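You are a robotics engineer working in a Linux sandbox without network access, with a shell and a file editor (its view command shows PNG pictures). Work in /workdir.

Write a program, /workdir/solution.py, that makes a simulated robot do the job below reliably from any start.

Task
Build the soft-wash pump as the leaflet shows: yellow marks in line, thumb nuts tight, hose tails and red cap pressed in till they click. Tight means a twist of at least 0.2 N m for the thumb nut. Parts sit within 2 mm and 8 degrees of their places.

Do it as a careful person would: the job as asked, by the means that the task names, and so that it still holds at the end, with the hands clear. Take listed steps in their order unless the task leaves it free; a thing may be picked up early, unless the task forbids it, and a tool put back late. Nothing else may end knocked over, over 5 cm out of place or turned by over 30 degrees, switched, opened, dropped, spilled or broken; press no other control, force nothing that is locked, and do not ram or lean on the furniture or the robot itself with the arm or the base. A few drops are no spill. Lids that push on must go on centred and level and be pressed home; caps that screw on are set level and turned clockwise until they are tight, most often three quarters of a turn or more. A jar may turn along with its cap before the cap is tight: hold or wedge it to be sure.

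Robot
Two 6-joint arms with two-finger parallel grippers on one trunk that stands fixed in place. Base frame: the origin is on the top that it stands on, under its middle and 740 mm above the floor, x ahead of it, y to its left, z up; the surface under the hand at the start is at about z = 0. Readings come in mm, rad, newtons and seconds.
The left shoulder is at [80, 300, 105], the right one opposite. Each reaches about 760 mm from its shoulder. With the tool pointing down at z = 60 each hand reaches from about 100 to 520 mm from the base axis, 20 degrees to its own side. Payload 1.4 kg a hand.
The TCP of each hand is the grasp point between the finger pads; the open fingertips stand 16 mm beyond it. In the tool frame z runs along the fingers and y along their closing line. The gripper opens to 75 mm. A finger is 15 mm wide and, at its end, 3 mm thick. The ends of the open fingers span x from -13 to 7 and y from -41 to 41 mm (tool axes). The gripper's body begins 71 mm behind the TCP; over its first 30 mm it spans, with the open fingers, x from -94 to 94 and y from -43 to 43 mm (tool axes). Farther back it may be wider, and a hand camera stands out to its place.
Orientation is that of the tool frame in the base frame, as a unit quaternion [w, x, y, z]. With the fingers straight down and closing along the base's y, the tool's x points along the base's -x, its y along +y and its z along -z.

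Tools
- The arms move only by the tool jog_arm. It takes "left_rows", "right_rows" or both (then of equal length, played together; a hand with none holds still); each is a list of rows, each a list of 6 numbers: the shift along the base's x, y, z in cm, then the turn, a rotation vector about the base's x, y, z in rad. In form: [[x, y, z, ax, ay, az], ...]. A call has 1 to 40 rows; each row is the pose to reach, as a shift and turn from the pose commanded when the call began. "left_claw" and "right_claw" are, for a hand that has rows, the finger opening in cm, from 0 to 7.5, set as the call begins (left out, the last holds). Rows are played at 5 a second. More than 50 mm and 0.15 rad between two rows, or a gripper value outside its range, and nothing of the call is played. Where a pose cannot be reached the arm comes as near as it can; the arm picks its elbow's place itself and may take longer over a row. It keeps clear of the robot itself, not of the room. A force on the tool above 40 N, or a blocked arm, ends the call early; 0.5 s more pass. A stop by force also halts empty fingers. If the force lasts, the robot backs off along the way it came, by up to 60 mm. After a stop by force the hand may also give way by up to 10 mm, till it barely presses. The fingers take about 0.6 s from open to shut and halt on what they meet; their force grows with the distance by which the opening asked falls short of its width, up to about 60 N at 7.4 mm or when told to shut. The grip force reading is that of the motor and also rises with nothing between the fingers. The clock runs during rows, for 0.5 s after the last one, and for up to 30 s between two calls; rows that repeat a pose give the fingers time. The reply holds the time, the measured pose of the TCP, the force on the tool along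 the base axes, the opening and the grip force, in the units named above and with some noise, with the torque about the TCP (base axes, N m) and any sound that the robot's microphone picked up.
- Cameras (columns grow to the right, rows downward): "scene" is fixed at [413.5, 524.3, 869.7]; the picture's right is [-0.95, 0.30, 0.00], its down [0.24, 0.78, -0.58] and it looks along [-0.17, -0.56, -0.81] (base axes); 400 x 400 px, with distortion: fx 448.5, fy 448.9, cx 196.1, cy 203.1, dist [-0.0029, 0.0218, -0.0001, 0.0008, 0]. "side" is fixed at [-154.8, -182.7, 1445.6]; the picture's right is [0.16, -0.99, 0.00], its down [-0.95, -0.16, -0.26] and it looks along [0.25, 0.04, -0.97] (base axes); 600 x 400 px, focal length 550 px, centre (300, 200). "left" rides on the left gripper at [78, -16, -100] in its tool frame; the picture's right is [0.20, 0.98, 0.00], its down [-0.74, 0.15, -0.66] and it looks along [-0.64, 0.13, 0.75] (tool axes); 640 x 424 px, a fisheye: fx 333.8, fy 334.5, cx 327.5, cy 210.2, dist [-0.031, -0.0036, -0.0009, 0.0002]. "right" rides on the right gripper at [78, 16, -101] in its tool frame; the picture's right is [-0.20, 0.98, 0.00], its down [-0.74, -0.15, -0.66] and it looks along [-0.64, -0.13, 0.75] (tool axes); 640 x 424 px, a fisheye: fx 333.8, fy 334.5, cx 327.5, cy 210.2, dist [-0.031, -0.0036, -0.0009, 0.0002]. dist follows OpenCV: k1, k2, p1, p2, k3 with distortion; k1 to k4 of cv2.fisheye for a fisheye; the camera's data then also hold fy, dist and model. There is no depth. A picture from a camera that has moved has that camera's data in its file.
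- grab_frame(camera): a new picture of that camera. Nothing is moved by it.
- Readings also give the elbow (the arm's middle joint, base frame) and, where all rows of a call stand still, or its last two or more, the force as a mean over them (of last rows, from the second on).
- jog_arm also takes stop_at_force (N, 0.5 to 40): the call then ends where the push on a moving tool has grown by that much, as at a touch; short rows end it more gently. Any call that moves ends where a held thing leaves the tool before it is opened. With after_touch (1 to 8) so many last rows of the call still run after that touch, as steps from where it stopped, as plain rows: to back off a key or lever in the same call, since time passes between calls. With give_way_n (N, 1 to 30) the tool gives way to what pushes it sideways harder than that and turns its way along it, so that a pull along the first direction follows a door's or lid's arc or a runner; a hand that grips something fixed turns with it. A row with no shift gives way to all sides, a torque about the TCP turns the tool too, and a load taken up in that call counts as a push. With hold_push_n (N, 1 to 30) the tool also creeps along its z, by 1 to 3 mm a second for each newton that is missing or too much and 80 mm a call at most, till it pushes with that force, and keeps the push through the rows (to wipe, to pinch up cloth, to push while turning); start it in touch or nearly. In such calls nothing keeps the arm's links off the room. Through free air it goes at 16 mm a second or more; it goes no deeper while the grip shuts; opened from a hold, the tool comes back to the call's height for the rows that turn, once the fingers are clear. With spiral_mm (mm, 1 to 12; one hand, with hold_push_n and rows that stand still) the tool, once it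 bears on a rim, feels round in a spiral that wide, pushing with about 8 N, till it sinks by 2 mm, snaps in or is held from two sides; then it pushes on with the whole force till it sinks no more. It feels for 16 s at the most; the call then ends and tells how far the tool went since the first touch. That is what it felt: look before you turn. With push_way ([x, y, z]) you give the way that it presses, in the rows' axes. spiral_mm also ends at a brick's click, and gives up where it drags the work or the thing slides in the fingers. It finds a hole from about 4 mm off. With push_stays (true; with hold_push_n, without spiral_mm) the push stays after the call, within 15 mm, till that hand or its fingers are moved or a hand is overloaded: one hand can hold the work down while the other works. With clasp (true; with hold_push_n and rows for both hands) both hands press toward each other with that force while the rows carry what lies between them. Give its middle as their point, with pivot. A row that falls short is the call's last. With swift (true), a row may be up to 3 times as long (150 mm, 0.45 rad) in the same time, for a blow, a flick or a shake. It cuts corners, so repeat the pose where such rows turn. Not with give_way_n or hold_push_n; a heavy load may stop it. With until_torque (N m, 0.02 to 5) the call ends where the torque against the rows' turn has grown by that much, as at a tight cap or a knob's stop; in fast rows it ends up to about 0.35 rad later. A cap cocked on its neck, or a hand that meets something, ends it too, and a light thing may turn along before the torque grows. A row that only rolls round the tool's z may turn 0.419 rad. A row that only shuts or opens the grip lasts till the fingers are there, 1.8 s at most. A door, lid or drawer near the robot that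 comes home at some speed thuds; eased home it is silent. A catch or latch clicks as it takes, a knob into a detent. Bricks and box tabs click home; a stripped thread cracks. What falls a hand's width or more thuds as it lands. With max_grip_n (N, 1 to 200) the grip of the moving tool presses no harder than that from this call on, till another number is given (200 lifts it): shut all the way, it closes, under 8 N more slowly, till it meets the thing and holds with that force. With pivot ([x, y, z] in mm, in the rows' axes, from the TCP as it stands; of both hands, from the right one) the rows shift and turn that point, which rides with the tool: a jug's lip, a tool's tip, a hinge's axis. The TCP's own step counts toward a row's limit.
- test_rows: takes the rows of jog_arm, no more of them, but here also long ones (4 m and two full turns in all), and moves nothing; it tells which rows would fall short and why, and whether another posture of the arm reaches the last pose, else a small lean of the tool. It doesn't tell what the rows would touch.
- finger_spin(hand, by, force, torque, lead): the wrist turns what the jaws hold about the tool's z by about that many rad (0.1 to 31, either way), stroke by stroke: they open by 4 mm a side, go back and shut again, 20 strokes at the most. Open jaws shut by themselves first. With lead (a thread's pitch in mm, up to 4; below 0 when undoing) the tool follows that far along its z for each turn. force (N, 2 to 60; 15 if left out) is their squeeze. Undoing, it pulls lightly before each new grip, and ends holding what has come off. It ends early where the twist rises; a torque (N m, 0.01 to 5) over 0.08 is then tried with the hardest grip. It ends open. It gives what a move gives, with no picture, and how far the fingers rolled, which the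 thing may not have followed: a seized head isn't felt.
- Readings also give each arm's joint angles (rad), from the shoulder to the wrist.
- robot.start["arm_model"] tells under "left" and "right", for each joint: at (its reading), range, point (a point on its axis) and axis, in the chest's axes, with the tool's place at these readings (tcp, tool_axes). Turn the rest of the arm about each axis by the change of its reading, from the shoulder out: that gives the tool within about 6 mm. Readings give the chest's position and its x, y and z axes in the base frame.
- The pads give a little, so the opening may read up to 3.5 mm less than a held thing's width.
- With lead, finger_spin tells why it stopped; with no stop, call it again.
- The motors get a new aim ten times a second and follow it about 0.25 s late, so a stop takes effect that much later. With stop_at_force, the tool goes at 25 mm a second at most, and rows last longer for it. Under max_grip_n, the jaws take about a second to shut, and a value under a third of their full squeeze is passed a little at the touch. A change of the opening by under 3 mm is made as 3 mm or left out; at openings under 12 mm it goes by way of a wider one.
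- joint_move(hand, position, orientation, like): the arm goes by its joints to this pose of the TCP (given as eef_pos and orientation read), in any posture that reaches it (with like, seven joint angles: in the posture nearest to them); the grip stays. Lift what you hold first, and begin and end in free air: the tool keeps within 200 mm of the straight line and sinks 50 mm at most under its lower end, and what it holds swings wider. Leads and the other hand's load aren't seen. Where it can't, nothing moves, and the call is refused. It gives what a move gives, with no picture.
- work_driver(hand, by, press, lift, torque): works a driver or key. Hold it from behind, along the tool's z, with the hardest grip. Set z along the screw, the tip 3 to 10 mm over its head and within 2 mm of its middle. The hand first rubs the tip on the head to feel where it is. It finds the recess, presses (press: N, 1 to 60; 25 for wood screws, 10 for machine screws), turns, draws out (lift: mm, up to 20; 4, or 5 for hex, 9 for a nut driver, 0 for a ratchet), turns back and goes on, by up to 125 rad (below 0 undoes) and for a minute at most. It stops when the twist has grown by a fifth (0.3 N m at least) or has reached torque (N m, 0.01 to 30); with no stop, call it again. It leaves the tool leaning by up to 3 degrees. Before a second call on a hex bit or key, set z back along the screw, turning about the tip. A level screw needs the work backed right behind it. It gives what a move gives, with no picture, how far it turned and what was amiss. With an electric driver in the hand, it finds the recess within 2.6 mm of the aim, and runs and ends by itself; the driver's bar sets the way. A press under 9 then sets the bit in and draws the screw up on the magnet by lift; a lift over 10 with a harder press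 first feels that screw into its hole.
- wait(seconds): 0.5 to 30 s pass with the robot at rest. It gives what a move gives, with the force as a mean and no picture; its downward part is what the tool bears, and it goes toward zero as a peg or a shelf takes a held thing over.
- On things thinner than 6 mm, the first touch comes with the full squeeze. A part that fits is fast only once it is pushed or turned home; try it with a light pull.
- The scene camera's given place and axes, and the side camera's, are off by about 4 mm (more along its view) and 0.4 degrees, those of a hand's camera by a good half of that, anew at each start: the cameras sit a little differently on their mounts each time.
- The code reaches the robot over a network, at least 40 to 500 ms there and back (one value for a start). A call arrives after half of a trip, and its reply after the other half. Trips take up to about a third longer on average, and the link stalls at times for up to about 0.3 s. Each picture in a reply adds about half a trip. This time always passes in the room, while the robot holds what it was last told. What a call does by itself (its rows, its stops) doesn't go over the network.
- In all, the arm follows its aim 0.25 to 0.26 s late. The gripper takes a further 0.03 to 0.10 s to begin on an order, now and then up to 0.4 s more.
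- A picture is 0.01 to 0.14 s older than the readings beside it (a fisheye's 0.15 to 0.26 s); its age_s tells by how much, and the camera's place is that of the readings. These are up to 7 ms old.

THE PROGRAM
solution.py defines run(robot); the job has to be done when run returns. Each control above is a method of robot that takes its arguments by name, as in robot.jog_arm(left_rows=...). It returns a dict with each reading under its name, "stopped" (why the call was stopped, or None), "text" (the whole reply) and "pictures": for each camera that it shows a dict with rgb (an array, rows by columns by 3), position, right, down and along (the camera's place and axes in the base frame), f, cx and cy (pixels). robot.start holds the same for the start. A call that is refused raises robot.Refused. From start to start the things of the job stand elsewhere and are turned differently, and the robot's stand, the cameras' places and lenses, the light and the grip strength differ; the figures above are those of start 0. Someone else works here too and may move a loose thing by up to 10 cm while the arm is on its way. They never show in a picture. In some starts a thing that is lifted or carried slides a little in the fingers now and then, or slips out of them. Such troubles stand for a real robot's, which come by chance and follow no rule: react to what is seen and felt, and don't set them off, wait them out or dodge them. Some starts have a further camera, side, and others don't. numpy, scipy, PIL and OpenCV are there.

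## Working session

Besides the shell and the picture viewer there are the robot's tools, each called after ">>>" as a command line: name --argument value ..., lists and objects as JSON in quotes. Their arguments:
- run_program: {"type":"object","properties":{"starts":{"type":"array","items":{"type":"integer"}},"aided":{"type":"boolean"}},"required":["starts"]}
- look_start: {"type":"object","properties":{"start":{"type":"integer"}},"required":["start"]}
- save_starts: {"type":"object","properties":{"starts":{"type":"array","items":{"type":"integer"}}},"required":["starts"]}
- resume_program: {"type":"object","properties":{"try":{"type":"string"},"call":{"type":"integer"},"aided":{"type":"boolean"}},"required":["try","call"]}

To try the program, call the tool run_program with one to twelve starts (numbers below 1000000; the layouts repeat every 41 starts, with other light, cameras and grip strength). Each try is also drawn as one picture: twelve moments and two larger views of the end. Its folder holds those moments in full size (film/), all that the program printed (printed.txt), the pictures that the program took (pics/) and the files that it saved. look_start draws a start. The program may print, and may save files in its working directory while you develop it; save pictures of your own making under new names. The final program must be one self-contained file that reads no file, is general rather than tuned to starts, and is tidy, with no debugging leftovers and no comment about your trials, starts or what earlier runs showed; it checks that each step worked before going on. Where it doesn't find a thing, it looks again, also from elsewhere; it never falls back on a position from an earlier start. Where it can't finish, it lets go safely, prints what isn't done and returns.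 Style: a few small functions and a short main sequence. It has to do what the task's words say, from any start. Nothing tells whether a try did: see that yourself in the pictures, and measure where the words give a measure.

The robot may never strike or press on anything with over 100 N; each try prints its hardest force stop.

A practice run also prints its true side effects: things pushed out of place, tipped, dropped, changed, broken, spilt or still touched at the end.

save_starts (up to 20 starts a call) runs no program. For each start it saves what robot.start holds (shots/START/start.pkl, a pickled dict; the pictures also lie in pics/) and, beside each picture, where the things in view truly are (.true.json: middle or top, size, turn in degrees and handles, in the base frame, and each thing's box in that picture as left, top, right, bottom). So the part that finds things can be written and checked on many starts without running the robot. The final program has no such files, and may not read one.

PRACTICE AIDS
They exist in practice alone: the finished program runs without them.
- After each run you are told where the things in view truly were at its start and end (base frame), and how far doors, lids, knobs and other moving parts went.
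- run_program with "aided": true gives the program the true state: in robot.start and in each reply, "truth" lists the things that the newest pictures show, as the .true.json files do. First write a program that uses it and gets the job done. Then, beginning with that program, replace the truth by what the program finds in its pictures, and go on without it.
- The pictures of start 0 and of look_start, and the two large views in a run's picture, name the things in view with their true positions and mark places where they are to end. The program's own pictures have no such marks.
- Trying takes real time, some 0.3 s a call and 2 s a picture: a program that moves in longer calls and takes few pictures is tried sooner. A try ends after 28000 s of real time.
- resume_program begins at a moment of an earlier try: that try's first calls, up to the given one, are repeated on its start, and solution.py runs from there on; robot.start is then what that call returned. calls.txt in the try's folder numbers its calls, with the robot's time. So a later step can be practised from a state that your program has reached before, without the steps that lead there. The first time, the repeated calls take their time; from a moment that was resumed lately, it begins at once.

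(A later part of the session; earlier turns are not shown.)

>>> run_program --starts '[369,410,338,339,341,342,343,344,345,346,347,348]'

```text
start 369: the program ran to its end; ended at 2874 s after 1165 calls; force stops 0; side effects: none; picture: runs/055_start369/film.png
truly, at the start (base frame, mm): cam bearing middle [169.0, -188.0, 6.0], turned 81.0 degrees; drive housing middle [132.0, -71.0, 10.0], turned -18.0 degrees; diaphragm plate middle [184.0, 131.0, 8.0], turned -32.0 degrees; diaphragm piston middle [439.0, -160.0, 8.0], turned -177.0 degrees; inlet valve middle [90.0, -172.0, 8.0], turned -23.0 degrees; diaphragm piston middle [249.0, -56.0, 8.0], turned -21.0 degrees; inlet valve middle [205.0, -330.0, 8.0], turned 149.0 degrees; diaphragm piston middle [297.0, -492.0, 8.0], turned 52.0 degrees; inlet valve middle [218.0, -169.0, 8.0], turned 17.0 degrees; valve plate middle [419.0, 39.0, 15.0], turned -80.0 degrees; outlet valve middle [290.0, 22.0, 8.0], turned 2.0 degrees; pump cover middle [357.0, 222.0, 22.0], turned 23.0 degrees; thumb nut middle [385.0, -214.0, 13.0], turned -133.0 degrees; thumb nut middle [114.0, -223.0, 13.0], turned 93.0 degrees; thumb nut middle [303.0, -468.0, 13.0], turned -104.0 degrees; hose tail middle [530.0, -379.0, 8.0], turned 0.0 degrees
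truly, at the end (base frame, mm): cam bearing middle [355.0, -115.0, 108.0], turned 99.0 degrees; drive housing middle [354.0, -115.0, 112.0], turned -91.0 degrees; diaphragm plate middle [354.0, -115.0, 130.0], turned -91.0 degrees; diaphragm piston middle [329.0, -114.0, 127.0], turned 72.0 degrees; inlet valve middle [329.0, -114.0, 148.0], turned 80.0 degrees; diaphragm piston middle [367.0, -94.0, 127.0], turned -34.0 degrees; inlet valve middle [367.0, -93.0, 148.0], turned -122.0 degrees; inlet valve middle [366.0, -137.0, 148.0], turned 23.0 degrees; valve plate middle [354.0, -115.0, 141.0], turned -91.0 degrees; outlet valve middle [354.0, -115.0, 158.0], turned -40.0 degrees; pump cover middle [354.0, -115.0, 168.0], turned -91.0 degrees; thumb nut middle [398.0, -116.0, 180.0], turned 152.0 degrees; thumb nut middle [333.0, -152.0, 180.0], turned 103.0 degrees; thumb nut middle [334.0, -77.0, 180.0], turned -55.0 degrees; hose tail middle [373.0, -83.0, 186.0], turned 78.0 degrees; hose tail middle [372.0, -147.0, 186.0], turned -99.0 degrees
Trying again: the diaphragm was missed
Trying again: the diaphragm is not where it was
The pump is built.

start 410: the program ran to its end; ended at 2863 s after 1206 calls; force stops 0; side effects: none; picture: runs/055_start410/film.png
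truly, at the start (base frame, mm): cam bearing middle [169.0, -188.0, 6.0], turned 81.0 degrees; drive housing middle [132.0, -71.0, 10.0], turned -18.0 degrees; diaphragm plate middle [184.0, 131.0, 8.0], turned -32.0 degrees; diaphragm piston middle [439.0, -160.0, 8.0], turned -177.0 degrees; inlet valve middle [90.0, -172.0, 8.0], turned -23.0 degrees; diaphragm piston middle [249.0, -56.0, 8.0], turned -21.0 degrees; inlet valve middle [205.0, -330.0, 8.0], turned 149.0 degrees; diaphragm piston middle [297.0, -492.0, 8.0], turned 52.0 degrees; inlet valve middle [218.0, -169.0, 8.0], turned 17.0 degrees; valve plate middle [419.0, 39.0, 15.0], turned -80.0 degrees; outlet valve middle [290.0, 22.0, 8.0], turned 2.0 degrees; pump cover middle [357.0, 222.0, 22.0], turned 23.0 degrees; thumb nut middle [385.0, -214.0, 13.0], turned -133.0 degrees; thumb nut middle [114.0, -223.0, 13.0], turned 93.0 degrees; thumb nut middle [303.0, -468.0, 13.0], turned -104.0 degrees; hose tail middle [530.0, -379.0, 8.0], turned 0.0 degrees
truly, at the end (base frame, mm): cam bearing middle [355.0, -115.0, 108.0], turned 99.0 degrees; drive housing middle [354.0, -115.0, 112.0], turned -91.0 degrees; diaphragm plate middle [354.0, -115.0, 130.0], turned -91.0 degrees; diaphragm piston middle [366.0, -137.0, 127.0], turned 178.0 degrees; inlet valve middle [329.0, -114.0, 148.0], turned 77.0 degrees; diaphragm piston middle [329.0, -114.0, 127.0], turned -62.0 degrees; inlet valve middle [366.0, -137.0, 148.0], turned -118.0 degrees; inlet valve middle [367.0, -94.0, 148.0], turned 35.0 degrees; valve plate middle [354.0, -115.0, 141.0], turned -91.0 degrees; outlet valve middle [354.0, -115.0, 158.0], turned -19.0 degrees; pump cover middle [354.0, -115.0, 168.0], turned -91.0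 degrees; thumb nut middle [398.0, -116.0, 180.0], turned 137.0 degrees; thumb nut middle [333.0, -152.0, 180.0], turned 173.0 degrees; thumb nut middle [334.0, -77.0, 180.0], turned -56.0 degrees; hose tail middle [373.0, -83.0, 186.0], turned 79.0 degrees; hose tail middle [372.0, -147.0, 186.0], turned -98.0 degrees
Trying again: the piston is not where it was
Trying again: the piston lies otherwise than was thought
The pump is built.

start 338: the program ran to its end; ended at 2869 s after 1163 calls; force stops 0; side effects: none; picture: runs/055_start338/film.png
truly, at the start (base frame, mm): cam bearing middle [225.0, -125.0, 6.0], turned -163.0 degrees; drive housing middle [174.0, 168.0, 10.0], turned -130.0 degrees; diaphragm plate middle [215.0, 382.0, 8.0], turned 29.0 degrees; diaphragm piston middle [486.0, -44.0, 8.0], turned 53.0 degrees; inlet valve middle [251.0, 59.0, 8.0], turned -85.0 degrees; diaphragm piston middle [489.0, 263.0, 8.0], turned 101.0 degrees; inlet valve middle [219.0, -34.0, 8.0], turned 96.0 degrees; diaphragm piston middle [313.0, 92.0, 8.0], turned -67.0 degrees; inlet valve middle [487.0, -145.0, 8.0], turned 21.0 degrees; valve plate middle [363.0, 357.0, 15.0], turned 175.0 degrees; outlet valve middle [208.0, 20.0, 8.0], turned 26.0 degrees; pump cover middle [494.0, 589.0, 22.0], turned 84.0 degrees; thumb nut middle [489.0, 6.0, 13.0], turned 26.0 degrees; thumb nut middle [454.0, 162.0, 13.0], turned 101.0 degrees; thumb nut middle [492.0, 108.0, 13.0], turned 114.0 degrees; hose tail middle [495.0, -95.0, 8.0], turned 17.0 degrees
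truly, at the end (base frame, mm): cam bearing middle [355.0, 185.0, 108.0], turned -156.0 degrees; drive housing middle [355.0, 186.0, 112.0], turned 149.0 degrees; diaphragm plate middle [355.0, 186.0, 130.0], turned 29.0 degrees; inlet valve middle [366.0, 164.0, 148.0], turned -73.0 degrees; diaphragm piston middle [330.0, 187.0, 127.0], turned 100.0 degrees; inlet valve middle [367.0, 208.0, 148.0], turned -178.0 degrees; valve plate middle [355.0, 186.0, 141.0], turned 149.0 degrees; outlet valve middle [354.0, 186.0, 158.0], turned 62.0 degrees; pump cover middle [355.0, 186.0, 168.0], turned -91.0 degrees; thumb nut middle [398.0, 184.0, 180.0], turned 42.0 degrees; thumb nut middle [334.0, 223.0, 180.0], turned 104.0 degrees; thumb nut middle [333.0, 148.0, 180.0], turned -134.0 degrees; hose tail middle [374.0, 217.0, 186.0], turned 123.0 degrees; hose tail middle [373.0, 153.0, 186.0], turned -94.0 degrees; pressure cap middle [355.0, 186.0, 195.0], turned 68.0 degrees; pump motor middle [355.0, 185.0, 90.0], turned -91.0 degrees
Trying again: the inlet was missed
Trying again: the inlet lies otherwise than was thought
The pump is built.

start 339: the program ran to its end; ended at 2670 s after 1147 calls; force stops 0; side effects: none; picture: runs/055_start339/film.png
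truly, at the start (base frame, mm): cam bearing middle [307.0, 202.0, 6.0], turned 9.0 degrees; drive housing middle [214.0, 172.0, 10.0], turned -81.0 degrees; diaphragm plate middle [190.0, 324.0, 8.0], turned -89.0 degrees; diaphragm piston middle [200.0, 71.0, 8.0], turned 7.0 degrees; inlet valve middle [243.0, -268.0, 8.0], turned -131.0 degrees; diaphragm piston middle [516.0, -182.0, 8.0], turned 67.0 degrees; inlet valve middle [480.0, -74.0, 8.0], turned -42.0 degrees; diaphragm piston middle [189.0, -175.0, 8.0], turned -54.0 degrees; inlet valve middle [235.0, -37.0, 8.0], turned 174.0 degrees; valve plate middle [426.0, 247.0, 15.0], turned -69.0 degrees; outlet valve middle [245.0, 14.0, 8.0], turned 115.0 degrees; pump cover middle [482.0, 447.0, 22.0], turned 11.0 degrees; thumb nut middle [71.0, -72.0, 13.0], turned -155.0 degrees; thumb nut middle [467.0, -328.0, 13.0], turned -178.0 degrees; thumb nut middle [291.0, -25.0, 13.0], turned -132.0 degrees; hose tail middle [192.0, 20.0, 8.0], turned 91.0 degrees
truly, at the end (base frame, mm): cam bearing middle [355.0, 85.0, 108.0], turned -20.0 degrees; drive housing middle [355.0, 86.0, 112.0], turned -91.0 degrees; diaphragm plate middle [355.0, 86.0, 130.0], turned 149.0 degrees; diaphragm piston middle [367.0, 64.0, 127.0], turned 27.0 degrees; inlet valve middle [367.0, 108.0, 148.0], turned -65.0 degrees; diaphragm piston middle [330.0, 87.0, 127.0], turned 88.0 degrees; inlet valve middle [366.0, 64.0, 148.0], turned -44.0 degrees; diaphragm piston middle [368.0, 108.0, 127.0], turned 25.0 degrees; inlet valve middle [330.0, 87.0, 148.0], turned -156.0 degrees; valve plate middle [355.0, 86.0, 141.0], turned -91.0 degrees; outlet valve middle [354.0, 86.0, 158.0], turned 140.0 degrees; pump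 cover middle [355.0, 85.0, 168.0], turned -91.0 degrees; thumb nut middle [398.0, 84.0, 180.0], turned 87.0 degrees; thumb nut middle [334.0, 123.0, 180.0], turned 155.0 degrees; thumb nut middle [333.0, 48.0, 180.0], turned 104.0 degrees; hose tail middle [372.0, 52.0, 186.0], turned -125.0 degrees
Trying again: the diaphragm is not where it was
Trying again: the nut lies otherwise than was thought
The pump is built.

start 341: the program ran to its end; ended at 2924 s after 1136 calls; force stops 0; side effects: none; picture: runs/055_start341/film.png
truly, at the start (base frame, mm): cam bearing middle [243.0, -21.0, 6.0], turned -88.0 degrees; drive housing middle [129.0, 80.0, 10.0], turned 82.0 degrees; diaphragm plate middle [288.0, 305.0, 8.0], turned 83.0 degrees; diaphragm piston middle [132.0, -147.0, 8.0], turned -6.0 degrees; inlet valve middle [232.0, -68.0, 8.0], turned -40.0 degrees; diaphragm piston middle [126.0, -28.0, 8.0], turned 46.0 degrees; inlet valve middle [182.0, -104.0, 8.0], turned -100.0 degrees; diaphragm piston middle [488.0, -348.0, 8.0], turned 75.0 degrees; inlet valve middle [468.0, -24.0, 8.0], turned 143.0 degrees; valve plate middle [448.0, 200.0, 15.0], turned 100.0 degrees; outlet valve middle [515.0, -256.0, 8.0], turned -49.0 degrees; pump cover middle [453.0, 345.0, 22.0], turned -6.0 degrees; thumb nut middle [447.0, -427.0, 13.0], turned 50.0 degrees; thumb nut middle [492.0, -144.0, 13.0], turned 156.0 degrees; thumb nut middle [287.0, 66.0, 13.0], turned -21.0 degrees; hose tail middle [241.0, -256.0, 8.0], turned -144.0 degrees
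truly, at the end (base frame, mm): cam bearing middle [355.0, -15.0, 108.0], turned -106.0 degrees; drive housing middle [355.0, -14.0, 112.0], turned 29.0 degrees; diaphragm plate middle [355.0, -14.0, 130.0], turned 29.0 degrees; inlet valve middle [330.0, -13.0, 148.0], turned -57.0 degrees; diaphragm piston middle [367.0, -35.0, 127.0], turned 76.0 degrees; inlet valve middle [368.0, 8.0, 148.0], turned -110.0 degrees; diaphragm piston middle [368.0, 8.0, 127.0], turned 115.0 degrees; inlet valve middle [367.0, -36.0, 148.0], turned 165.0 degrees; valve plate middle [355.0, -14.0, 141.0], turned 29.0 degrees; outlet valve middle [355.0, -14.0, 158.0], turned -20.0 degrees; pump cover middle [355.0, -14.0, 168.0], turned -91.0 degrees; thumb nut middle [398.0, -16.0, 180.0], turned 153.0 degrees; thumb nut middle [333.0, -52.0, 180.0], turned 118.0 degrees; thumb nut middle [334.0, 23.0, 180.0], turned 172.0 degrees; hose tail middle [374.0, 17.0, 186.0], turned 98.0 degrees; hose tail middle [373.0, -47.0, 186.0], turned -110.0 degrees
The pump is built.

start 342: the program ran to its end; ended at 2929 s after 1138 calls; force stops 0; side effects: none; picture: runs/055_start342/film.png
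truly, at the start (base frame, mm): cam bearing middle [465.0, -177.0, 6.0], turned -76.0 degrees; drive housing middle [155.0, -48.0, 10.0], turned 31.0 degrees; diaphragm plate middle [113.0, 113.0, 8.0], turned 56.0 degrees; diaphragm piston middle [386.0, -466.0, 8.0], turned 78.0 degrees; inlet valve middle [256.0, 10.0, 8.0], turned 90.0 degrees; diaphragm piston middle [133.0, -324.0, 8.0], turned 39.0 degrees; inlet valve middle [348.0, -477.0, 8.0], turned 64.0 degrees; diaphragm piston middle [216.0, -150.0, 8.0], turned 36.0 degrees; inlet valve middle [236.0, -204.0, 8.0], turned 130.0 degrees; valve plate middle [440.0, 41.0, 15.0], turned -113.0 degrees; outlet valve middle [497.0, -303.0, 8.0], turned 87.0 degrees; pump cover middle [431.0, 230.0, 22.0], turned -3.0 degrees; thumb nut middle [474.0, -424.0, 13.0], turned 98.0 degrees; thumb nut middle [164.0, -209.0, 13.0], turned -168.0 degrees; thumb nut middle [457.0, -309.0, 13.0], turned 74.0 degrees; hose tail middle [524.0, -364.0, 8.0], turned -144.0 degrees
truly, at the end (base frame, mm): cam bearing middle [355.0, -115.0, 108.0], turned -59.0 degrees; drive housing middle [354.0, -115.0, 112.0], turned 29.0 degrees; diaphragm plate middle [354.0, -115.0, 130.0], turned 29.0 degrees; diaphragm piston middle [329.0, -114.0, 127.0], turned 124.0 degrees; inlet valve middle [366.0, -137.0, 148.0], turned 86.0 degrees; diaphragm piston middle [367.0, -93.0, 127.0], turned -102.0 degrees; inlet valve middle [329.0, -114.0, 148.0], turned 115.0 degrees; diaphragm piston middle [366.0, -136.0, 127.0], turned 18.0 degrees; inlet valve middle [367.0, -94.0, 148.0], turned 152.0 degrees; valve plate middle [354.0, -115.0, 141.0], turned -91.0 degrees; outlet valve middle [354.0, -115.0, 158.0], turned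 113.0 degrees; pump cover middle [354.0, -115.0, 168.0], turned -91.0 degrees; thumb nut middle [398.0, -116.0, 180.0], turned 143.0 degrees; thumb nut middle [334.0, -77.0, 180.0], turned -67.0 degrees; thumb nut middle [333.0, -152.0, 180.0], turned 138.0 degrees; hose tail middle [373.0, -83.0, 186.0], turned 77.0 degrees
Trying again: the nut is not where it was
The pump is built.

start 343: the program ran to its end; ended at 3051 s after 1140 calls; force stops 0; side effects: none; picture: runs/055_start343/film.png
truly, at the start (base frame, mm): cam bearing middle [244.0, -108.0, 6.0], turned 157.0 degrees; drive housing middle [155.0, 175.0, 10.0], turned -180.0 degrees; diaphragm plate middle [158.0, 12.0, 8.0], turned -157.0 degrees; diaphragm piston middle [193.0, -149.0, 8.0], turned -93.0 degrees; inlet valve middle [442.0, 67.0, 8.0], turned 36.0 degrees; diaphragm piston middle [374.0, -387.0, 8.0], turned 17.0 degrees; inlet valve middle [477.0, -238.0, 8.0], turned 18.0 degrees; diaphragm piston middle [562.0, -311.0, 8.0], turned 84.0 degrees; inlet valve middle [566.0, -236.0, 8.0], turned -74.0 degrees; valve plate middle [370.0, 167.0, 15.0], turned -66.0 degrees; outlet valve middle [486.0, -337.0, 8.0], turned 39.0 degrees; pump cover middle [388.0, 392.0, 22.0], turned 162.0 degrees; thumb nut middle [433.0, -399.0, 13.0], turned -18.0 degrees; thumb nut middle [471.0, -99.0, 13.0], turned 55.0 degrees; thumb nut middle [184.0, -307.0, 13.0], turned 63.0 degrees; hose tail middle [461.0, -18.0, 8.0], turned 77.0 degrees
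truly, at the end (base frame, mm): cam bearing middle [355.0, -15.0, 108.0], turned -175.0 degrees; drive housing middle [355.0, -14.0, 112.0], turned 149.0 degrees; diaphragm plate middle [355.0, -14.0, 130.0], turned -91.0 degrees; diaphragm piston middle [368.0, 8.0, 127.0], turned -85.0 degrees; inlet valve middle [330.0, -13.0, 148.0], turned 37.0 degrees; diaphragm piston middle [367.0, -35.0, 127.0], turned 62.0 degrees; inlet valve middle [367.0, -36.0, 148.0], turned 101.0 degrees; inlet valve middle [368.0, 8.0, 148.0], turned -107.0 degrees; valve plate middle [355.0, -14.0, 141.0], turned -91.0 degrees; pump cover middle [355.0, -14.0, 168.0], turned -91.0 degrees; thumb nut middle [398.0, -16.0, 180.0], turned -138.0 degrees; thumb nut middle [333.0, -52.0, 180.0], turned 85.0 degrees; thumb nut middle [334.0, 23.0, 180.0], turned 160.0 degrees; hose tail middle [374.0, 17.0, 186.0], turned 39.0 degrees; hose tail middle [373.0, -47.0, 186.0], turned -102.0 degrees; pressure cap middle [355.0, -14.0, 194.0], turned -36.0 degrees
The pump is built.

start 344: the program ran to its end; ended at 2710 s after 1162 calls; force stops 0; side effects: none; picture: runs/055_start344/film.png
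truly, at the start (base frame, mm): cam bearing middle [117.0, 196.0, 6.0], turned -45.0 degrees; drive housing middle [205.0, 345.0, 10.0], turned 3.0 degrees; diaphragm plate middle [314.0, 555.0, 8.0], turned -32.0 degrees; diaphragm piston middle [234.0, 165.0, 8.0], turned 29.0 degrees; inlet valve middle [188.0, -99.0, 8.0], turned -11.0 degrees; diaphragm piston middle [380.0, 284.0, 8.0], turned -78.0 degrees; inlet valve middle [489.0, 157.0, 8.0], turned -81.0 degrees; diaphragm piston middle [454.0, 196.0, 8.0], turned 45.0 degrees; inlet valve middle [469.0, -5.0, 8.0], turned 172.0 degrees; valve plate middle [433.0, 371.0, 15.0], turned -82.0 degrees; outlet valve middle [169.0, 59.0, 8.0], turned 32.0 degrees; pump cover middle [493.0, 524.0, 22.0], turned -146.0 degrees; thumb nut middle [377.0, 93.0, 13.0], turned 55.0 degrees; thumb nut middle [460.0, 95.0, 13.0], turned 63.0 degrees; thumb nut middle [250.0, -71.0, 13.0], turned -134.0 degrees; hose tail middle [469.0, -168.0, 8.0], turned -30.0 degrees
truly, at the end (base frame, mm): cam bearing middle [355.0, 185.0, 108.0], turned -120.0 degrees; drive housing middle [355.0, 186.0, 112.0], turned -91.0 degrees; diaphragm plate middle [355.0, 186.0, 130.0], turned -91.0 degrees; diaphragm piston middle [366.0, 164.0, 127.0], turned 43.0 degrees; inlet valve middle [366.0, 164.0, 148.0], turned 24.0 degrees; inlet valve middle [330.0, 187.0, 148.0], turned -40.0 degrees; inlet valve middle [367.0, 208.0, 148.0], turned -139.0 degrees; valve plate middle [355.0, 186.0, 141.0], turned -91.0 degrees; outlet valve middle [354.0, 186.0, 158.0], turned 85.0 degrees; pump cover middle [355.0, 186.0, 168.0], turned -91.0 degrees; thumb nut middle [333.0, 148.0, 180.0], turned -107.0 degrees; thumb nut middle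 [398.0, 184.0, 180.0], turned 97.0 degrees; thumb nut middle [334.0, 223.0, 180.0], turned 58.0 degrees; hose tail middle [372.0, 153.0, 186.0], turned -119.0 degrees; hose tail middle [374.0, 217.0, 186.0], turned 118.0 degrees; pressure cap middle [355.0, 186.0, 194.0], turned 78.0 degrees
Trying again: the piston is not where it was
The pump is built.

start 345: the program ran to its end; ended at 2835 s after 1117 calls; force stops 0; side effects: none; picture: runs/055_start345/film.png
truly, at the start (base frame, mm): cam bearing middle [168.0, 56.0, 6.0], turned -60.0 degrees; drive housing middle [218.0, 370.0, 10.0], turned -31.0 degrees; diaphragm plate middle [194.0, 570.0, 8.0], turned -5.0 degrees; diaphragm piston middle [452.0, -183.0, 8.0], turned -134.0 degrees; inlet valve middle [411.0, -227.0, 8.0], turned -51.0 degrees; diaphragm piston middle [213.0, 251.0, 8.0], turned 16.0 degrees; diaphragm piston middle [217.0, 211.0, 8.0], turned 55.0 degrees; valve plate middle [443.0, 337.0, 15.0], turned -87.0 degrees; outlet valve middle [444.0, 208.0, 8.0], turned 9.0 degrees; pump cover middle [433.0, 487.0, 22.0], turned -89.0 degrees; thumb nut middle [217.0, -146.0, 13.0], turned -39.0 degrees; thumb nut middle [270.0, -5.0, 13.0], turned -110.0 degrees; thumb nut middle [498.0, -201.0, 13.0], turned -79.0 degrees; hose tail middle [333.0, -154.0, 8.0], turned -96.0 degrees; pressure cap middle [233.0, -84.0, 12.0], turned -52.0 degrees; pump motor middle [355.0, 185.0, 90.0], turned -90.0 degrees
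truly, at the end (base frame, mm): cam bearing middle [355.0, 185.0, 108.0], turned -76.0 degrees; drive housing middle [354.0, 185.0, 112.0], turned -91.0 degrees; diaphragm plate middle [355.0, 186.0, 130.0], turned -91.0 degrees; diaphragm piston middle [368.0, 208.0, 127.0], turned 3.0 degrees; valve plate middle [355.0, 186.0, 141.0], turned -91.0 degrees; pump cover middle [355.0, 186.0, 168.0], turned -91.0 degrees; thumb nut middle [334.0, 223.0, 180.0], turned 177.0 degrees; thumb nut middle [333.0, 148.0, 180.0], turned -147.0 degrees; thumb nut middle [398.0, 184.0, 180.0], turned 176.0 degrees; hose tail middle [372.0, 153.0, 186.0], turned -100.0 degrees; hose tail middle [374.0, 217.0, 186.0], turned 119.0 degrees; pressure cap middle [355.0, 186.0, 194.0], turned -11.0 degrees; pump motor middle [355.0, 185.0, 90.0], turned -91.0 degrees
Trying again: the outlet sits badly in the fingers
The pump is built.

start 346: the program ran to its end; ended at 2741 s after 1217 calls; force stops 0; side effects: none; picture: runs/055_start346/film.png
truly, at the start (base frame, mm): cam bearing middle [206.0, 256.0, 6.0], turned 97.0 degrees; drive housing middle [255.0, 372.0, 10.0], turned -73.0 degrees; diaphragm plate middle [247.0, 544.0, 8.0], turned -73.0 degrees; diaphragm piston middle [465.0, 113.0, 8.0], turned 74.0 degrees; inlet valve middle [481.0, -100.0, 8.0], turned -79.0 degrees; diaphragm piston middle [139.0, 40.0, 8.0], turned 130.0 degrees; inlet valve middle [133.0, 114.0, 8.0], turned -172.0 degrees; diaphragm piston middle [497.0, 56.0, 8.0], turned 176.0 degrees; inlet valve middle [427.0, 94.0, 8.0], turned -74.0 degrees; valve plate middle [416.0, 351.0, 15.0], turned -118.0 degrees; pump cover middle [499.0, 559.0, 22.0], turned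 -16.0 degrees; thumb nut middle [558.0, -143.0, 13.0], turned -3.0 degrees; thumb nut middle [481.0, -29.0, 13.0], turned -160.0 degrees; thumb nut middle [247.0, -178.0, 13.0], turned -109.0 degrees; hose tail middle [466.0, 188.0, 8.0], turned 164.0 degrees; hose tail middle [195.0, 157.0, 8.0], turned 115.0 degrees
truly, at the end (base frame, mm): cam bearing middle [355.0, 185.0, 108.0], turned 72.0 degrees; drive housing middle [355.0, 186.0, 112.0], turned 149.0 degrees; diaphragm plate middle [355.0, 186.0, 130.0], turned -91.0 degrees; diaphragm piston middle [367.0, 164.0, 127.0], turned 40.0 degrees; inlet valve middle [330.0, 187.0, 148.0], turned -57.0 degrees; diaphragm piston middle [368.0, 208.0, 127.0], turned -155.0 degrees; inlet valve middle [367.0, 164.0, 148.0], turned -162.0 degrees; diaphragm piston middle [330.0, 187.0, 127.0], turned 169.0 degrees; inlet valve middle [368.0, 208.0, 148.0], turned -88.0 degrees; valve plate middle [355.0, 186.0, 141.0], turned -91.0 degrees; pump cover middle [355.0, 186.0, 168.0], turned -91.0 degrees; thumb nut middle [333.0, 148.0, 180.0], turned 75.0 degrees; thumb nut middle [334.0, 223.0, 180.0], turned 154.0 degrees; thumb nut middle [398.0, 184.0, 180.0], turned -176.0 degrees; hose tail middle [374.0, 217.0, 186.0], turned 144.0 degrees; hose tail middle [373.0, 153.0, 186.0], turned -101.0 degrees
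The pump is built.

start 347: the program ran to its end; ended at 3068 s after 1215 calls; force stops 0; side effects: none; picture: runs/055_start347/film.png
truly, at the start (base frame, mm): cam bearing middle [375.0, -7.0, 6.0], turned -116.0 degrees; drive housing middle [231.0, 92.0, 10.0], turned -1.0 degrees; diaphragm plate middle [282.0, 412.0, 8.0], turned -8.0 degrees; diaphragm piston middle [114.0, 106.0, 8.0], turned -82.0 degrees; inlet valve middle [315.0, 8.0, 8.0], turned 79.0 degrees; diaphragm piston middle [278.0, 244.0, 8.0], turned 107.0 degrees; inlet valve middle [293.0, -9.0, 8.0], turned -170.0 degrees; diaphragm piston middle [207.0, -190.0, 8.0], turned -151.0 degrees; inlet valve middle [482.0, 24.0, 8.0], turned -47.0 degrees; valve plate middle [432.0, 232.0, 15.0], turned 151.0 degrees; outlet valve middle [165.0, -209.0, 8.0], turned 15.0 degrees; pump cover middle [441.0, 417.0, 22.0], turned 166.0 degrees; thumb nut middle [307.0, -297.0, 13.0], turned 109.0 degrees; thumb nut middle [101.0, -101.0, 13.0], turned 119.0 degrees; thumb nut middle [472.0, 114.0, 13.0], turned -95.0 degrees; hose tail middle [467.0, -21.0, 8.0], turned -175.0 degrees
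truly, at the end (base frame, mm): cam bearing middle [355.0, 85.0, 108.0], turned -158.0 degrees; drive housing middle [355.0, 86.0, 112.0], turned 29.0 degrees; diaphragm plate middle [355.0, 86.0, 130.0], turned -91.0 degrees; diaphragm piston middle [368.0, 108.0, 127.0], turned -132.0 degrees; inlet valve middle [330.0, 87.0, 148.0], turned 29.0 degrees; diaphragm piston middle [330.0, 87.0, 127.0], turned 98.0 degrees; inlet valve middle [367.0, 64.0, 148.0], turned 19.0 degrees; diaphragm piston middle [367.0, 64.0, 127.0], turned -119.0 degrees; inlet valve middle [368.0, 108.0, 148.0], turned -24.0 degrees; valve plate middle [355.0, 86.0, 141.0], turned 149.0 degrees; outlet valve middle [355.0, 86.0, 158.0], turned 55.0 degrees; pump cover middle [355.0, 86.0, 168.0], turned -91.0 degrees; thumb nut middle [333.0, 48.0, 180.0], turned 167.0 degrees; thumb nut middle [334.0, 123.0, 180.0], turned 170.0 degrees; thumb nut middle [398.0, 84.0, 180.0], turned 95.0 degrees; hose tail middle [374.0, 117.0, 186.0], turned 124.0 degrees
The pump is built.

start 348: the program ran to its end; ended at 2923 s after 1110 calls; force stops 0; side effects: none; picture: runs/055_start348/film.png
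truly, at the start (base frame, mm): cam bearing middle [279.0, 176.0, 6.0], turned 41.0 degrees; drive housing middle [150.0, 17.0, 10.0], turned -51.0 degrees; diaphragm plate middle [220.0, 339.0, 8.0], turned -146.0 degrees; diaphragm piston middle [510.0, -272.0, 8.0], turned -78.0 degrees; inlet valve middle [264.0, -364.0, 8.0], turned 67.0 degrees; diaphragm piston middle [453.0, -39.0, 8.0], turned 141.0 degrees; inlet valve middle [432.0, 79.0, 8.0], turned -97.0 degrees; diaphragm piston middle [369.0, -433.0, 8.0], turned 74.0 degrees; inlet valve middle [132.0, -175.0, 8.0], turned 68.0 degrees; valve plate middle [379.0, 181.0, 15.0], turned 170.0 degrees; outlet valve middle [446.0, 33.0, 8.0], turned 175.0 degrees; pump cover middle [431.0, 377.0, 22.0], turned -52.0 degrees; thumb nut middle [252.0, -142.0, 13.0], turned -17.0 degrees; thumb nut middle [228.0, -216.0, 13.0], turned -64.0 degrees; thumb nut middle [177.0, -98.0, 13.0], turned 66.0 degrees; hose tail middle [478.0, -89.0, 8.0], turned 166.0 degrees
truly, at the end (base frame, mm): cam bearing middle [354.0, -15.0, 108.0], turned 20.0 degrees; drive housing middle [354.0, -14.0, 112.0], turned 30.0 degrees; diaphragm plate middle [354.0, -14.0, 130.0], turned 150.0 degrees; inlet valve middle [328.0, -15.0, 148.0], turned 119.0 degrees; diaphragm piston middle [366.0, -36.0, 127.0], turned -157.0 degrees; inlet valve middle [366.0, 7.0, 148.0], turned -45.0 degrees; diaphragm piston middle [366.0, 8.0, 127.0], turned 138.0 degrees; inlet valve middle [366.0, -36.0, 148.0], turned 109.0 degrees; valve plate middle [354.0, -15.0, 141.0], turned 150.0 degrees; outlet valve middle [353.0, -15.0, 158.0], turned -163.0 degrees; pump cover middle [354.0, -15.0, 168.0], turned -90.0 degrees; thumb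 nut middle [333.0, -52.0, 180.0], turned 158.0 degrees; thumb nut middle [333.0, 22.0, 180.0], turned 174.0 degrees; thumb nut middle [398.0, -14.0, 180.0], turned 61.0 degrees; hose tail middle [372.0, 17.0, 186.0], turned 67.0 degrees; hose tail middle [373.0, -47.0, 186.0], turned -84.0 degrees
The pump is built.
```

```bash
cd /workdir; cat src/o_nuts.py src/p_pressing.py; grep -n "PLAN\|SEATED\|TROUBLE" runs/055_start345/notes.txt | sed 's/  */ /g' | cut -c1-110 | sed -n '18,48p'
```

```text
# ---------------------------------------------------------------- screwing the nuts down

NUT_PITCH, NUT_TRAVEL = 1.0, 6.0
FREE_TWIST = 0.12  # the most that the joints' friction shows while the nut runs free, in N m
FULL_TWIST = 0.55


def clockwise_run(costs):
    """The sides, in clockwise order, of the longest run on which the hand is well free."""
    free = np.r_[False, np.tile(costs[::-1] < 3, 2), False]
    runs = np.flatnonzero(np.diff(free)).reshape(-1, 2)
    first, end = max(runs, key=np.diff, default=(0, 0))
    return (SIDES - 1 - np.arange(first, min(end, first + SIDES))) % SIDES


def plan_strokes(scene, nut):
    """The arm, and the grasps through which it turns the nut farthest in one stroke."""
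    grasps, hold_costs = grasps_of("nut")
    costs = grasp_costs(scene, "nut", nut, [PICK_SLACK] * 2, 25, scene.bodies())
    options = [(arm, grasps[style], clockwise_run(cost), hold_costs[style])
               for arm, styles in zip(scene.arms, costs) for style, cost in enumerate(styles)]
    arm, sides, run, _ = max(options, key=lambda option: len(option[2]) - 1.5 * option[3])
    if len(run) < 4:
        raise Trouble("the hands have no room to turn the nut")
    return arm, sides[run]


def stroke(arm, nut, grasps):
    """Grips the nut, turns it clockwise till the twist is full, opens and swings back.

    Gives the twist at the end, or None if the grip failed, and the share of the stroke that was made.
    """
    claw, width = arm.name + "_claw", HOLDS["nut"].width
    path = arm.solve(nut @ grasps)
    path = np.vstack([path[0]] + [arm.stretch(a, b) for a, b in zip(path[:-1:2], path[2::2])])
    turned_all = arm.play([path[0]] * 4 + [*path, path[-1], path[-1]], until_torque=FULL_TWIST, **{claw: 0})
    twist = arm.reply[arm.name + "_moment"][2] if turned_all else FULL_TWIST if "torque grew" in arm.reply["text"] else None
    twist = twist if abs(arm.gap - width) < 4 else None
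    reached = np.abs(path - arm.aim).max(1).argmin()
    note(None, 'stroke', reached, len(path), twist, arm.gap, arm.force)
    back = [*arm.stretch(arm.aim, path[reached])[:-1], *path[reached::-1], path[0]]
    arm.play([arm.aim] * 4 + back, **{claw: (width + PICK_SLACK) / 10})
    if not turned_all:
        arm.settle(0.012, 6)
    return twist, reached / (len(path) - 1)


def tighten(scene, seat):
    """Screws down the nut that stands on its stud, till it resists in three strokes running."""
    home = seat._replace(frame=shifted(seat.frame, -UP * NUT_TRAVEL))
    arm, grasps = plan_strokes(scene, scene.motor.frame @ home.frame)
    grasps = grasps[:(len(grasps) - 1) // 2 * 2 + 1]
    note(None, 'strokes', arm.name, len(grasps), np.arctan2(-grasps[0][2, 0], -grasps[0][2, 2]), grasps[0][:3, 3])
    height, lead = scene.built[-1][1][2, 3] - home.frame[2, 3], NUT_PITCH * (len(grasps) - 1) / SIDES
    take_turn(scene, arm, HOLDS["nut"].width + PICK_SLACK)
    shot = look_from(scene, arm, arm.solve(shifted(scene.motor.frame @ seat.frame @ grasps[0], UP * 25)))
    nut = sight_pump(scene, shot).frame @ home.frame
    arm.glide(shifted(nut, UP * height) @ grasps[0])
    arm.settle()
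    twists, tight = [], False
    while not tight and len(twists) < 1.5 * NUT_TRAVEL / lead:
        twist, share = stroke(arm, shifted(nut, UP * height), grasps)
        if twist is None:
            break
        twists.append(twist)
        height = max(0.0, height - share * lead)
        tight = len(twists) > 2 and min(twists[-3:]) > min(np.median(twists), FREE_TWIST) + 0.1
    arm.glide(shifted(arm.tool(arm.aim), UP * 30))
    scene.built[-1] = (SHAPES["nut"], home.frame)
    height = height_over_seat(scene, [arm], home, 1.5)
    if height > 1.5 or not tight:
        scene.built[-1] = (SHAPES["nut"], shifted(home.frame, UP * max(0.0, height)))
        raise Trouble("the nut did not get tight")


# ---------------------------------------------------------------- pressing the cap and the hose tails home

# The height of the face that the fingertips bear on, and the width of what they hold above it.
Ledge = namedtuple("Ledge", "height width")
LEDGES = {"cap": Ledge(23.5, 0.0), "tail": Ledge(21.5, 11.4)}
HARDEST_PUSH = 34.0


def plan_press(scene, kind, frame):
    """The arm, and its tool's pose in the part's axes, that bear down on the part with the least strain."""
    ledge, point = LEDGES[kind], frame[:3, 3] + UP * LEDGES[kind].height
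    turns = [rot((0, -pitch, 0)) @ TOOL_DOWN for pitch in np.arange(-0.8, 0.85, 0.1)]
    tips = [min((turn @ (x, 0, FINGER[0, 0]) for x in (FINGER[0, 1], FINGER_EDGE)), key=lambda tip: tip[2]) for turn in turns]
    poses = (AROUND @ np.array([pose(turn, UP * (ledge.height + 2) - tip) for turn, tip in zip(turns, tips)])[:, None])
    options = []
    for arm in scene.arms:
        costs = strain(scene, arm, frame @ poses, [ledge.width + 10] * 2, 25, scene.bodies())
        for at, cost in zip(poses[costs < NEVER], costs[costs < NEVER]):
            angles = arm.solve(frame @ at)
            bend = arm.bend(angles, apply(inv(frame @ at), point), -UP * HARDEST_PUSH)
            if arm.chain.room(angles + bend) > 0:
                options.append((cost + 20 * np.linalg.norm(bend), arm, at))
    if not options:
        raise Trouble(f"the hands have no room to press the {kind}")
    note(None, 'press plan', min(options, key=lambda option: option[0])[0], len(options))
    return min(options, key=lambda option: option[0])[1:]


def bear_down(arm, tool, point):
    """Pushes straight down at a point of the tool, harder and harder till there is a click; then eases off."""
    for force in np.linspace(4, HARDEST_PUSH, 11):
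        sunk = tool[2, 3] - arm.tool()[2, 3]
        angles = arm.solve(shifted(tool, -UP * sunk))
        aim = angles + arm.bend(angles, point, -UP * force)
        if arm.clicks or sunk > 12 or not arm.play([*arm.stretch(arm.aim, aim), *(aim + arm.tremor([0.006] * 3)), aim, aim]):
            break
        note(None, 'press', force, between(tool, arm.tool()) * DEG, arm.force, arm.gap)
    arm.play([*arm.stretch(arm.aim, arm.angles, 0.5), arm.angles])


def press_home(scene, seat):
    """Presses the part that stands in its seat till it clicks."""
    if any(arm.clicks for arm in scene.arms):
        return
    ledge, start = LEDGES[seat.kind], shifted(seat.frame, UP * seat.slide)
    arm, at = plan_press(scene, seat.kind, scene.motor.frame @ start)
    note(None, 'PRESS', arm.name, np.arctan2(-at[2, 0], -at[2, 2]))
    take_turn(scene, arm, ledge.width + 10)
    shot = look_from(scene, arm, arm.solve(shifted(scene.motor.frame @ start @ at, UP * 25)))
    tool = sight_pump(scene, shot).frame @ start @ at
    arm.glide(shifted(tool, 4 * UP), 4)
    arm.settle(0.012, 8)
    tool = sight_pump(scene, look(scene, arm)).frame @ start @ at
    arm.reach(tool)
    arm.grip(0)
    bear_down(arm, tool, apply(inv(at), UP * ledge.height))
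    arm.grip(ledge.width + 10)
    arm.glide(shifted(tool, UP * 25))
    if height_over_seat(scene, [arm], seat, 1.5) > 1.5 or not arm.clicks:
        raise Trouble(f"the {seat.kind} did not click")
300:c424 PLAN inlet left [350.5 86.9 8. ] None
331:c458 #122 SEATED inlet -0.2/0.64 2.4/0.35 4.4/0.34 9.6/0.45 39
333:c463 PLAN inlet right [ 409.7 -228.4 8. ] None
366:c498 #132 SEATED inlet -0.5/0.92 4.2/0.41 4.8/0.39 9.0/0.41 39
368:c503 PLAN outlet left [446.1 205.3 8. ] None
385:c525 TROUBLE the outlet sits badly in the fingers
387:c539 PLAN outlet left [210. 0. 8.] None
417:c571 #148 SEATED outlet -0.2/0.90 2.8/0.63 5.7/0.55 9.8/0.44 39
419:c576 PLAN cover left [438. 484.8 21.5] None
447:c610 #158 SEATED cover 0.0/0.82 0.1/0.82 3.5/0.37 10.8/0.30 424
449:c615 PLAN nut right [ 498.6 -204. 12.7] None
482:c649 #168 SEATED nut -0.1/0.87 2.5/0.61 5.7/0.58 11.2/0.53 104
510:c704 #170 SEATED nut -0.1/0.89 3.4/0.46 5.7/0.62 9.9/0.45 107
512:c709 PLAN nut right [ 217. -146.7 12.7] None
543:c744 #180 SEATED nut 0.0/0.89 2.8/0.43 6.4/0.47 11.3/0.48 114
572:c805 #182 SEATED nut -0.2/0.88 3.0/0.39 5.5/0.40 10.9/0.32 105
574:c810 PLAN nut right [270.3 -7.4 12.7] None
603:c840 #192 SEATED nut 0.2/0.92 3.5/0.49 5.0/0.58 9.2/0.39 83
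630:c894 #194 SEATED nut -0.1/0.83 2.9/0.41 5.7/0.41 10.0/0.45 107
632:c898 PLAN cap left [231.9 -83.6 12. ] None
662:c930 #204 SEATED cap 1.8/0.76 2.3/0.74 5.6/0.44 9.2/0.43 112
675:c951 #207 SEATED cap 0.0/0.80 3.0/0.50 4.8/0.45 9.3/0.42 132
677:c956 PLAN tail right [ 331.9 -155.7 8.4] None
708:c989 #217 SEATED tail 0.2/0.81 3.0/0.60 4.5/0.39 10.4/0.38 79
724:c1012 #220 SEATED tail -0.9/0.53 2.2/0.42 5.3/0.33 9.8/0.38 109
726:c1016 #221 SEATED tail -0.4/0.73 1.8/0.40 6.1/0.41 11.0/0.28 84
728:c1021 PLAN tail right [398.5 88.8 8.4] [229.3 -20.3 11.3]
743:c1052 PLAN tail left [225. 0. 8.4] None
773:c1085 #235 SEATED tail 0.7/0.61 2.2/0.57 4.5/0.40 10.9/0.33 96
790:c1110 #238 SEATED tail -0.7/0.55 2.2/0.44 5.4/0.39 9.8/0.46 108
792:c1114 #239 SEATED tail -0.1/0.58 2.9/0.50 5.1/0.49 9.9/0.45 107
```

View /workdir/runs/055_start345/film.png

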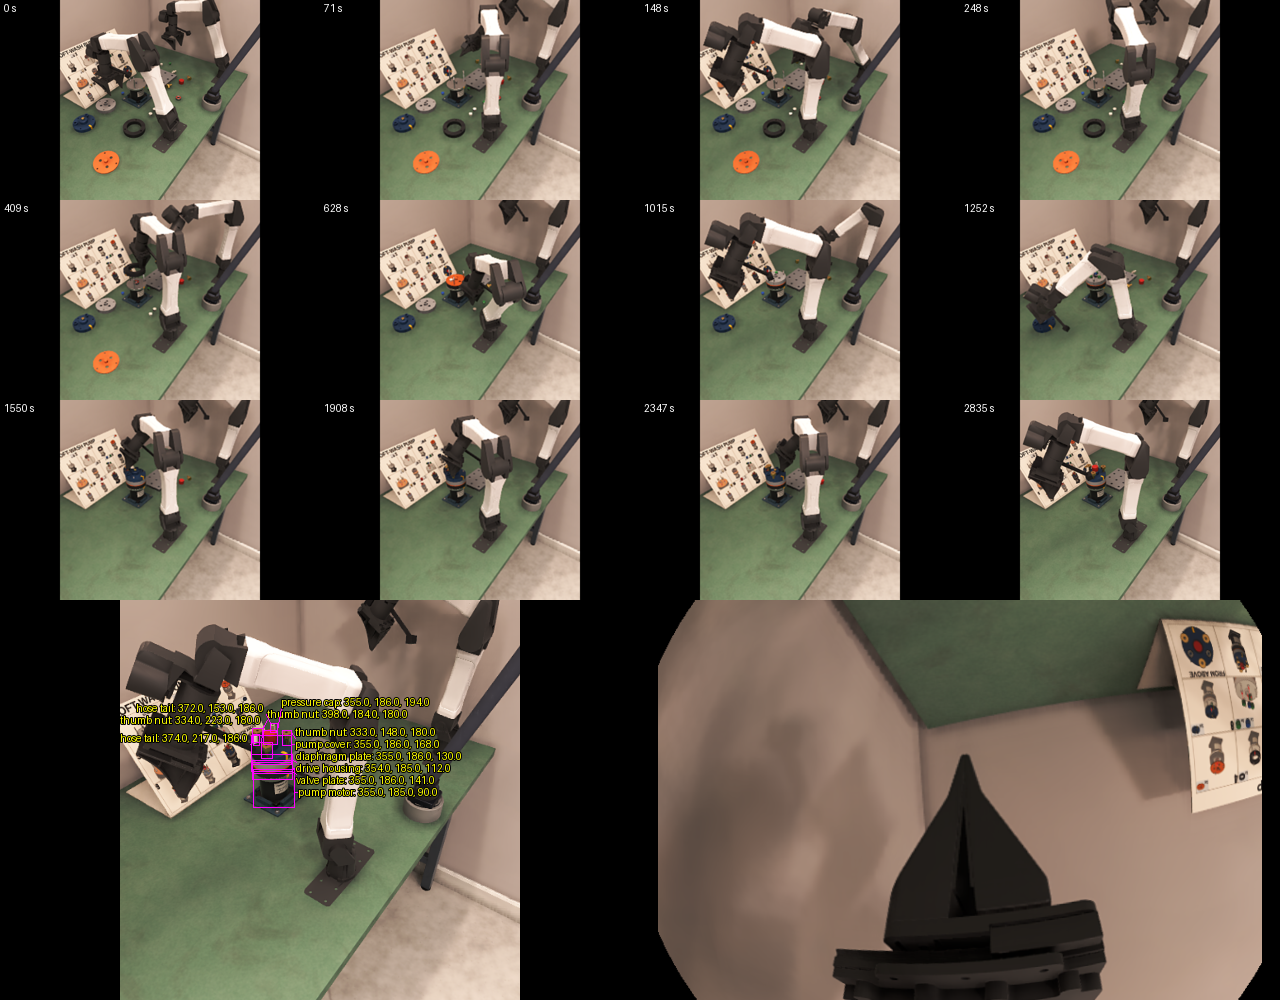

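```bash
cd /workdir; cat src/k_seats.py; ls v | head -50; ls pics | head; python3 - <<'E'
import glob,re
for d in sorted(glob.glob('runs/055_*')):
    L=open(d+'/notes.txt').read().split('\n'); out=[]; cur=[]
    for l in L:
        if ' strokes ' in l:
            if cur: out.append(cur)
            cur=[]
        m=re.search(r' stroke \d+ \d+ (\S+)',l)
        if m: cur.append(m.group(1))
    out.append(cur)
    print(d[-3:],[(len(c),*c[-3:]) for c in out],sum('snap' in l or 'click' in l for l in L),sum('thud' in l or 'crack' in l for l in L))
E
```

```text
# ---------------------------------------------------------------- the leaflet's steps

# A part's place in the motor's axes, how far above it the part meets the hole or pin that guides it,
# and from how far above it the part may slide home by itself.
Seat = namedtuple("Seat", "kind frame lead slide", defaults=(1.0,))
STEPS = [
    Seat("bearing", standing((0, 0, 0)), 12.5, 5),
    Seat("housing", standing((0, 0, 0)), STUD_TOP, 5),
    Seat("diaphragm", standing((0, 0, 20)), STUD_TOP - 20),
    *[Seat("piston", standing(polar(25, (k + 0.5) * THIRD, 17.2)), 6.8) for k in (0, 2, 1)],
    Seat("plate", standing((0, 0, 24)), STUD_TOP - 24),
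    *[Seat("inlet", standing(polar(25, (k + 0.5) * THIRD, 38)), 6) for k in (0, 2, 1)],
    Seat("outlet", standing((0, 0, 48)), 6),
    Seat("cover", standing((0, 0, 44)), STUD_TOP - 44),
    *[Seat("nut", standing(polar(STUD_CIRCLE, k * THIRD, 68)), STUD_TOP - 68, 0) for k in range(3)],
    Seat("cap", standing((0, 0, 80)), 7, 2),
    *[Seat("tail", standing(polar(37, side * THIRD / 2, 63)), 10.3, 3.5) for side in (-1, 1)],
]


def turns_of(kind):
    """The turns about its own axis that leave a part the same."""
    return AROUND[:1] if kind == "cover" else AROUND[::SIDES // 3] if kind in PLATES else AROUND


def release_frames(scene, seat):
    return scene.motor.frame @ shifted(seat.frame, UP * seat.slide) @ turns_of(seat.kind)


def rise_over(seat):
    """How far above where it is let go a part is clear of the pump."""
    return max(seat.lead, STUD_TOP - seat.frame[2, 3]) - seat.slide + 9
a.png
b.png
c.png
c0.png
c41.png
c82.png
cover.png
dia.png
housing.png
o1
o2
r1.txt
r12.txt
r17.txt
r18.txt
r19.txt
res0.pkl
res8.pkl
t0.png
t8.png
vplate.png
338 [(21, '0.55', '0.55', '0.55'), (25, '0.55', '0.55', '0.30'), (21, '0.55', '0.55', '0.24')] 3 0
339 [(21, '0.55', '0.25', '0.55'), (21, '0.55', '0.55', '0.29'), (21, '0.55', '0.25', '0.55')] 3 0
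341 [(21, '0.25', '0.55', '0.21'), (21, '0.55', '0.25', '0.27'), (23, '0.55', '0.22', '0.55')] 3 0
342 [(21, '0.55', '0.55', '0.55'), (21, '0.55', '0.55', '0.55'), (21, '0.55', '0.55', '0.55')] 3 0
343 [(21, '0.55', '0.55', '0.55'), (21, '0.55', '0.55', '0.40'), (21, '0.55', '0.55', '0.28')] 3 0
344 [(21, '0.55', '0.55', '0.26'), (24, '0.17', '0.55', '0.20'), (21, '0.55', '0.55', '0.22')] 3 0
345 [(21, '0.55', '0.55', '0.55'), (24, '0.19', '0.55', '0.34'), (21, '0.55', '0.55', '0.20')] 3 0
346 [(21, '0.55', '0.55', '0.55'), (25, '0.55', '0.27', '0.55'), (21, '0.55', '0.29', '0.55')] 3 0
347 [(21, '0.55', '0.55', '0.23'), (21, '0.55', '0.30', '0.55'), (21, '0.55', '0.26', '0.55')] 3 0
348 [(21, '0.55', '0.55', '0.55'), (21, '0.55', '0.55', '0.55'), (21, '0.55', '0.55', '0.55')] 3 0
369 [(21, '0.55', '0.24', '0.55'), (24, '0.55', '0.55', '0.19'), (21, '0.55', '0.55', '0.31')] 3 0
410 [(21, '0.55', '0.55', '0.25'), (21, '0.55', '0.55', '0.55'), (21, '0.55', '0.55', '0.48')] 3 0
```

```bash
cd /workdir; python3 - <<'E'
import cv2,glob,numpy as np
best=[]
for d in ['runs/055_start343','runs/055_start348','runs/055_start341']:
    for f in glob.glob(d+'/pics/*.png'):
        im=cv2.imread(f)
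        if im.shape[1]!=640: continue
        h=cv2.cvtColor(im,cv2.COLOR_BGR2HSV); g=cv2.cvtColor(im,cv2.COLOR_BGR2GRAY)
        best.append((((h[...,2]>170)&(h[...,1]<70)&(cv2.blur(cv2.Canny(g,60,150),(25,25))>12)).sum(),f))
best.sort(reverse=True); print(best[:4])
ims=[cv2.imread(f) for _,f in best[:2]]
row=np.hstack([cv2.resize(cv2.imread(f'v/{n}.png'),(320,320)) for n in ('housing','dia','vplate','cover')])
cv2.imwrite('v/a.png',np.vstack([np.hstack(ims),row]))
E
```

```text
[(np.int64(61902), 'runs/055_start341/pics/522_right.png'), (np.int64(61800), 'runs/055_start341/pics/518_right.png'), (np.int64(61757), 'runs/055_start348/pics/303_right.png'), (np.int64(61083), 'runs/055_start341/pics/525_right.png')]
```

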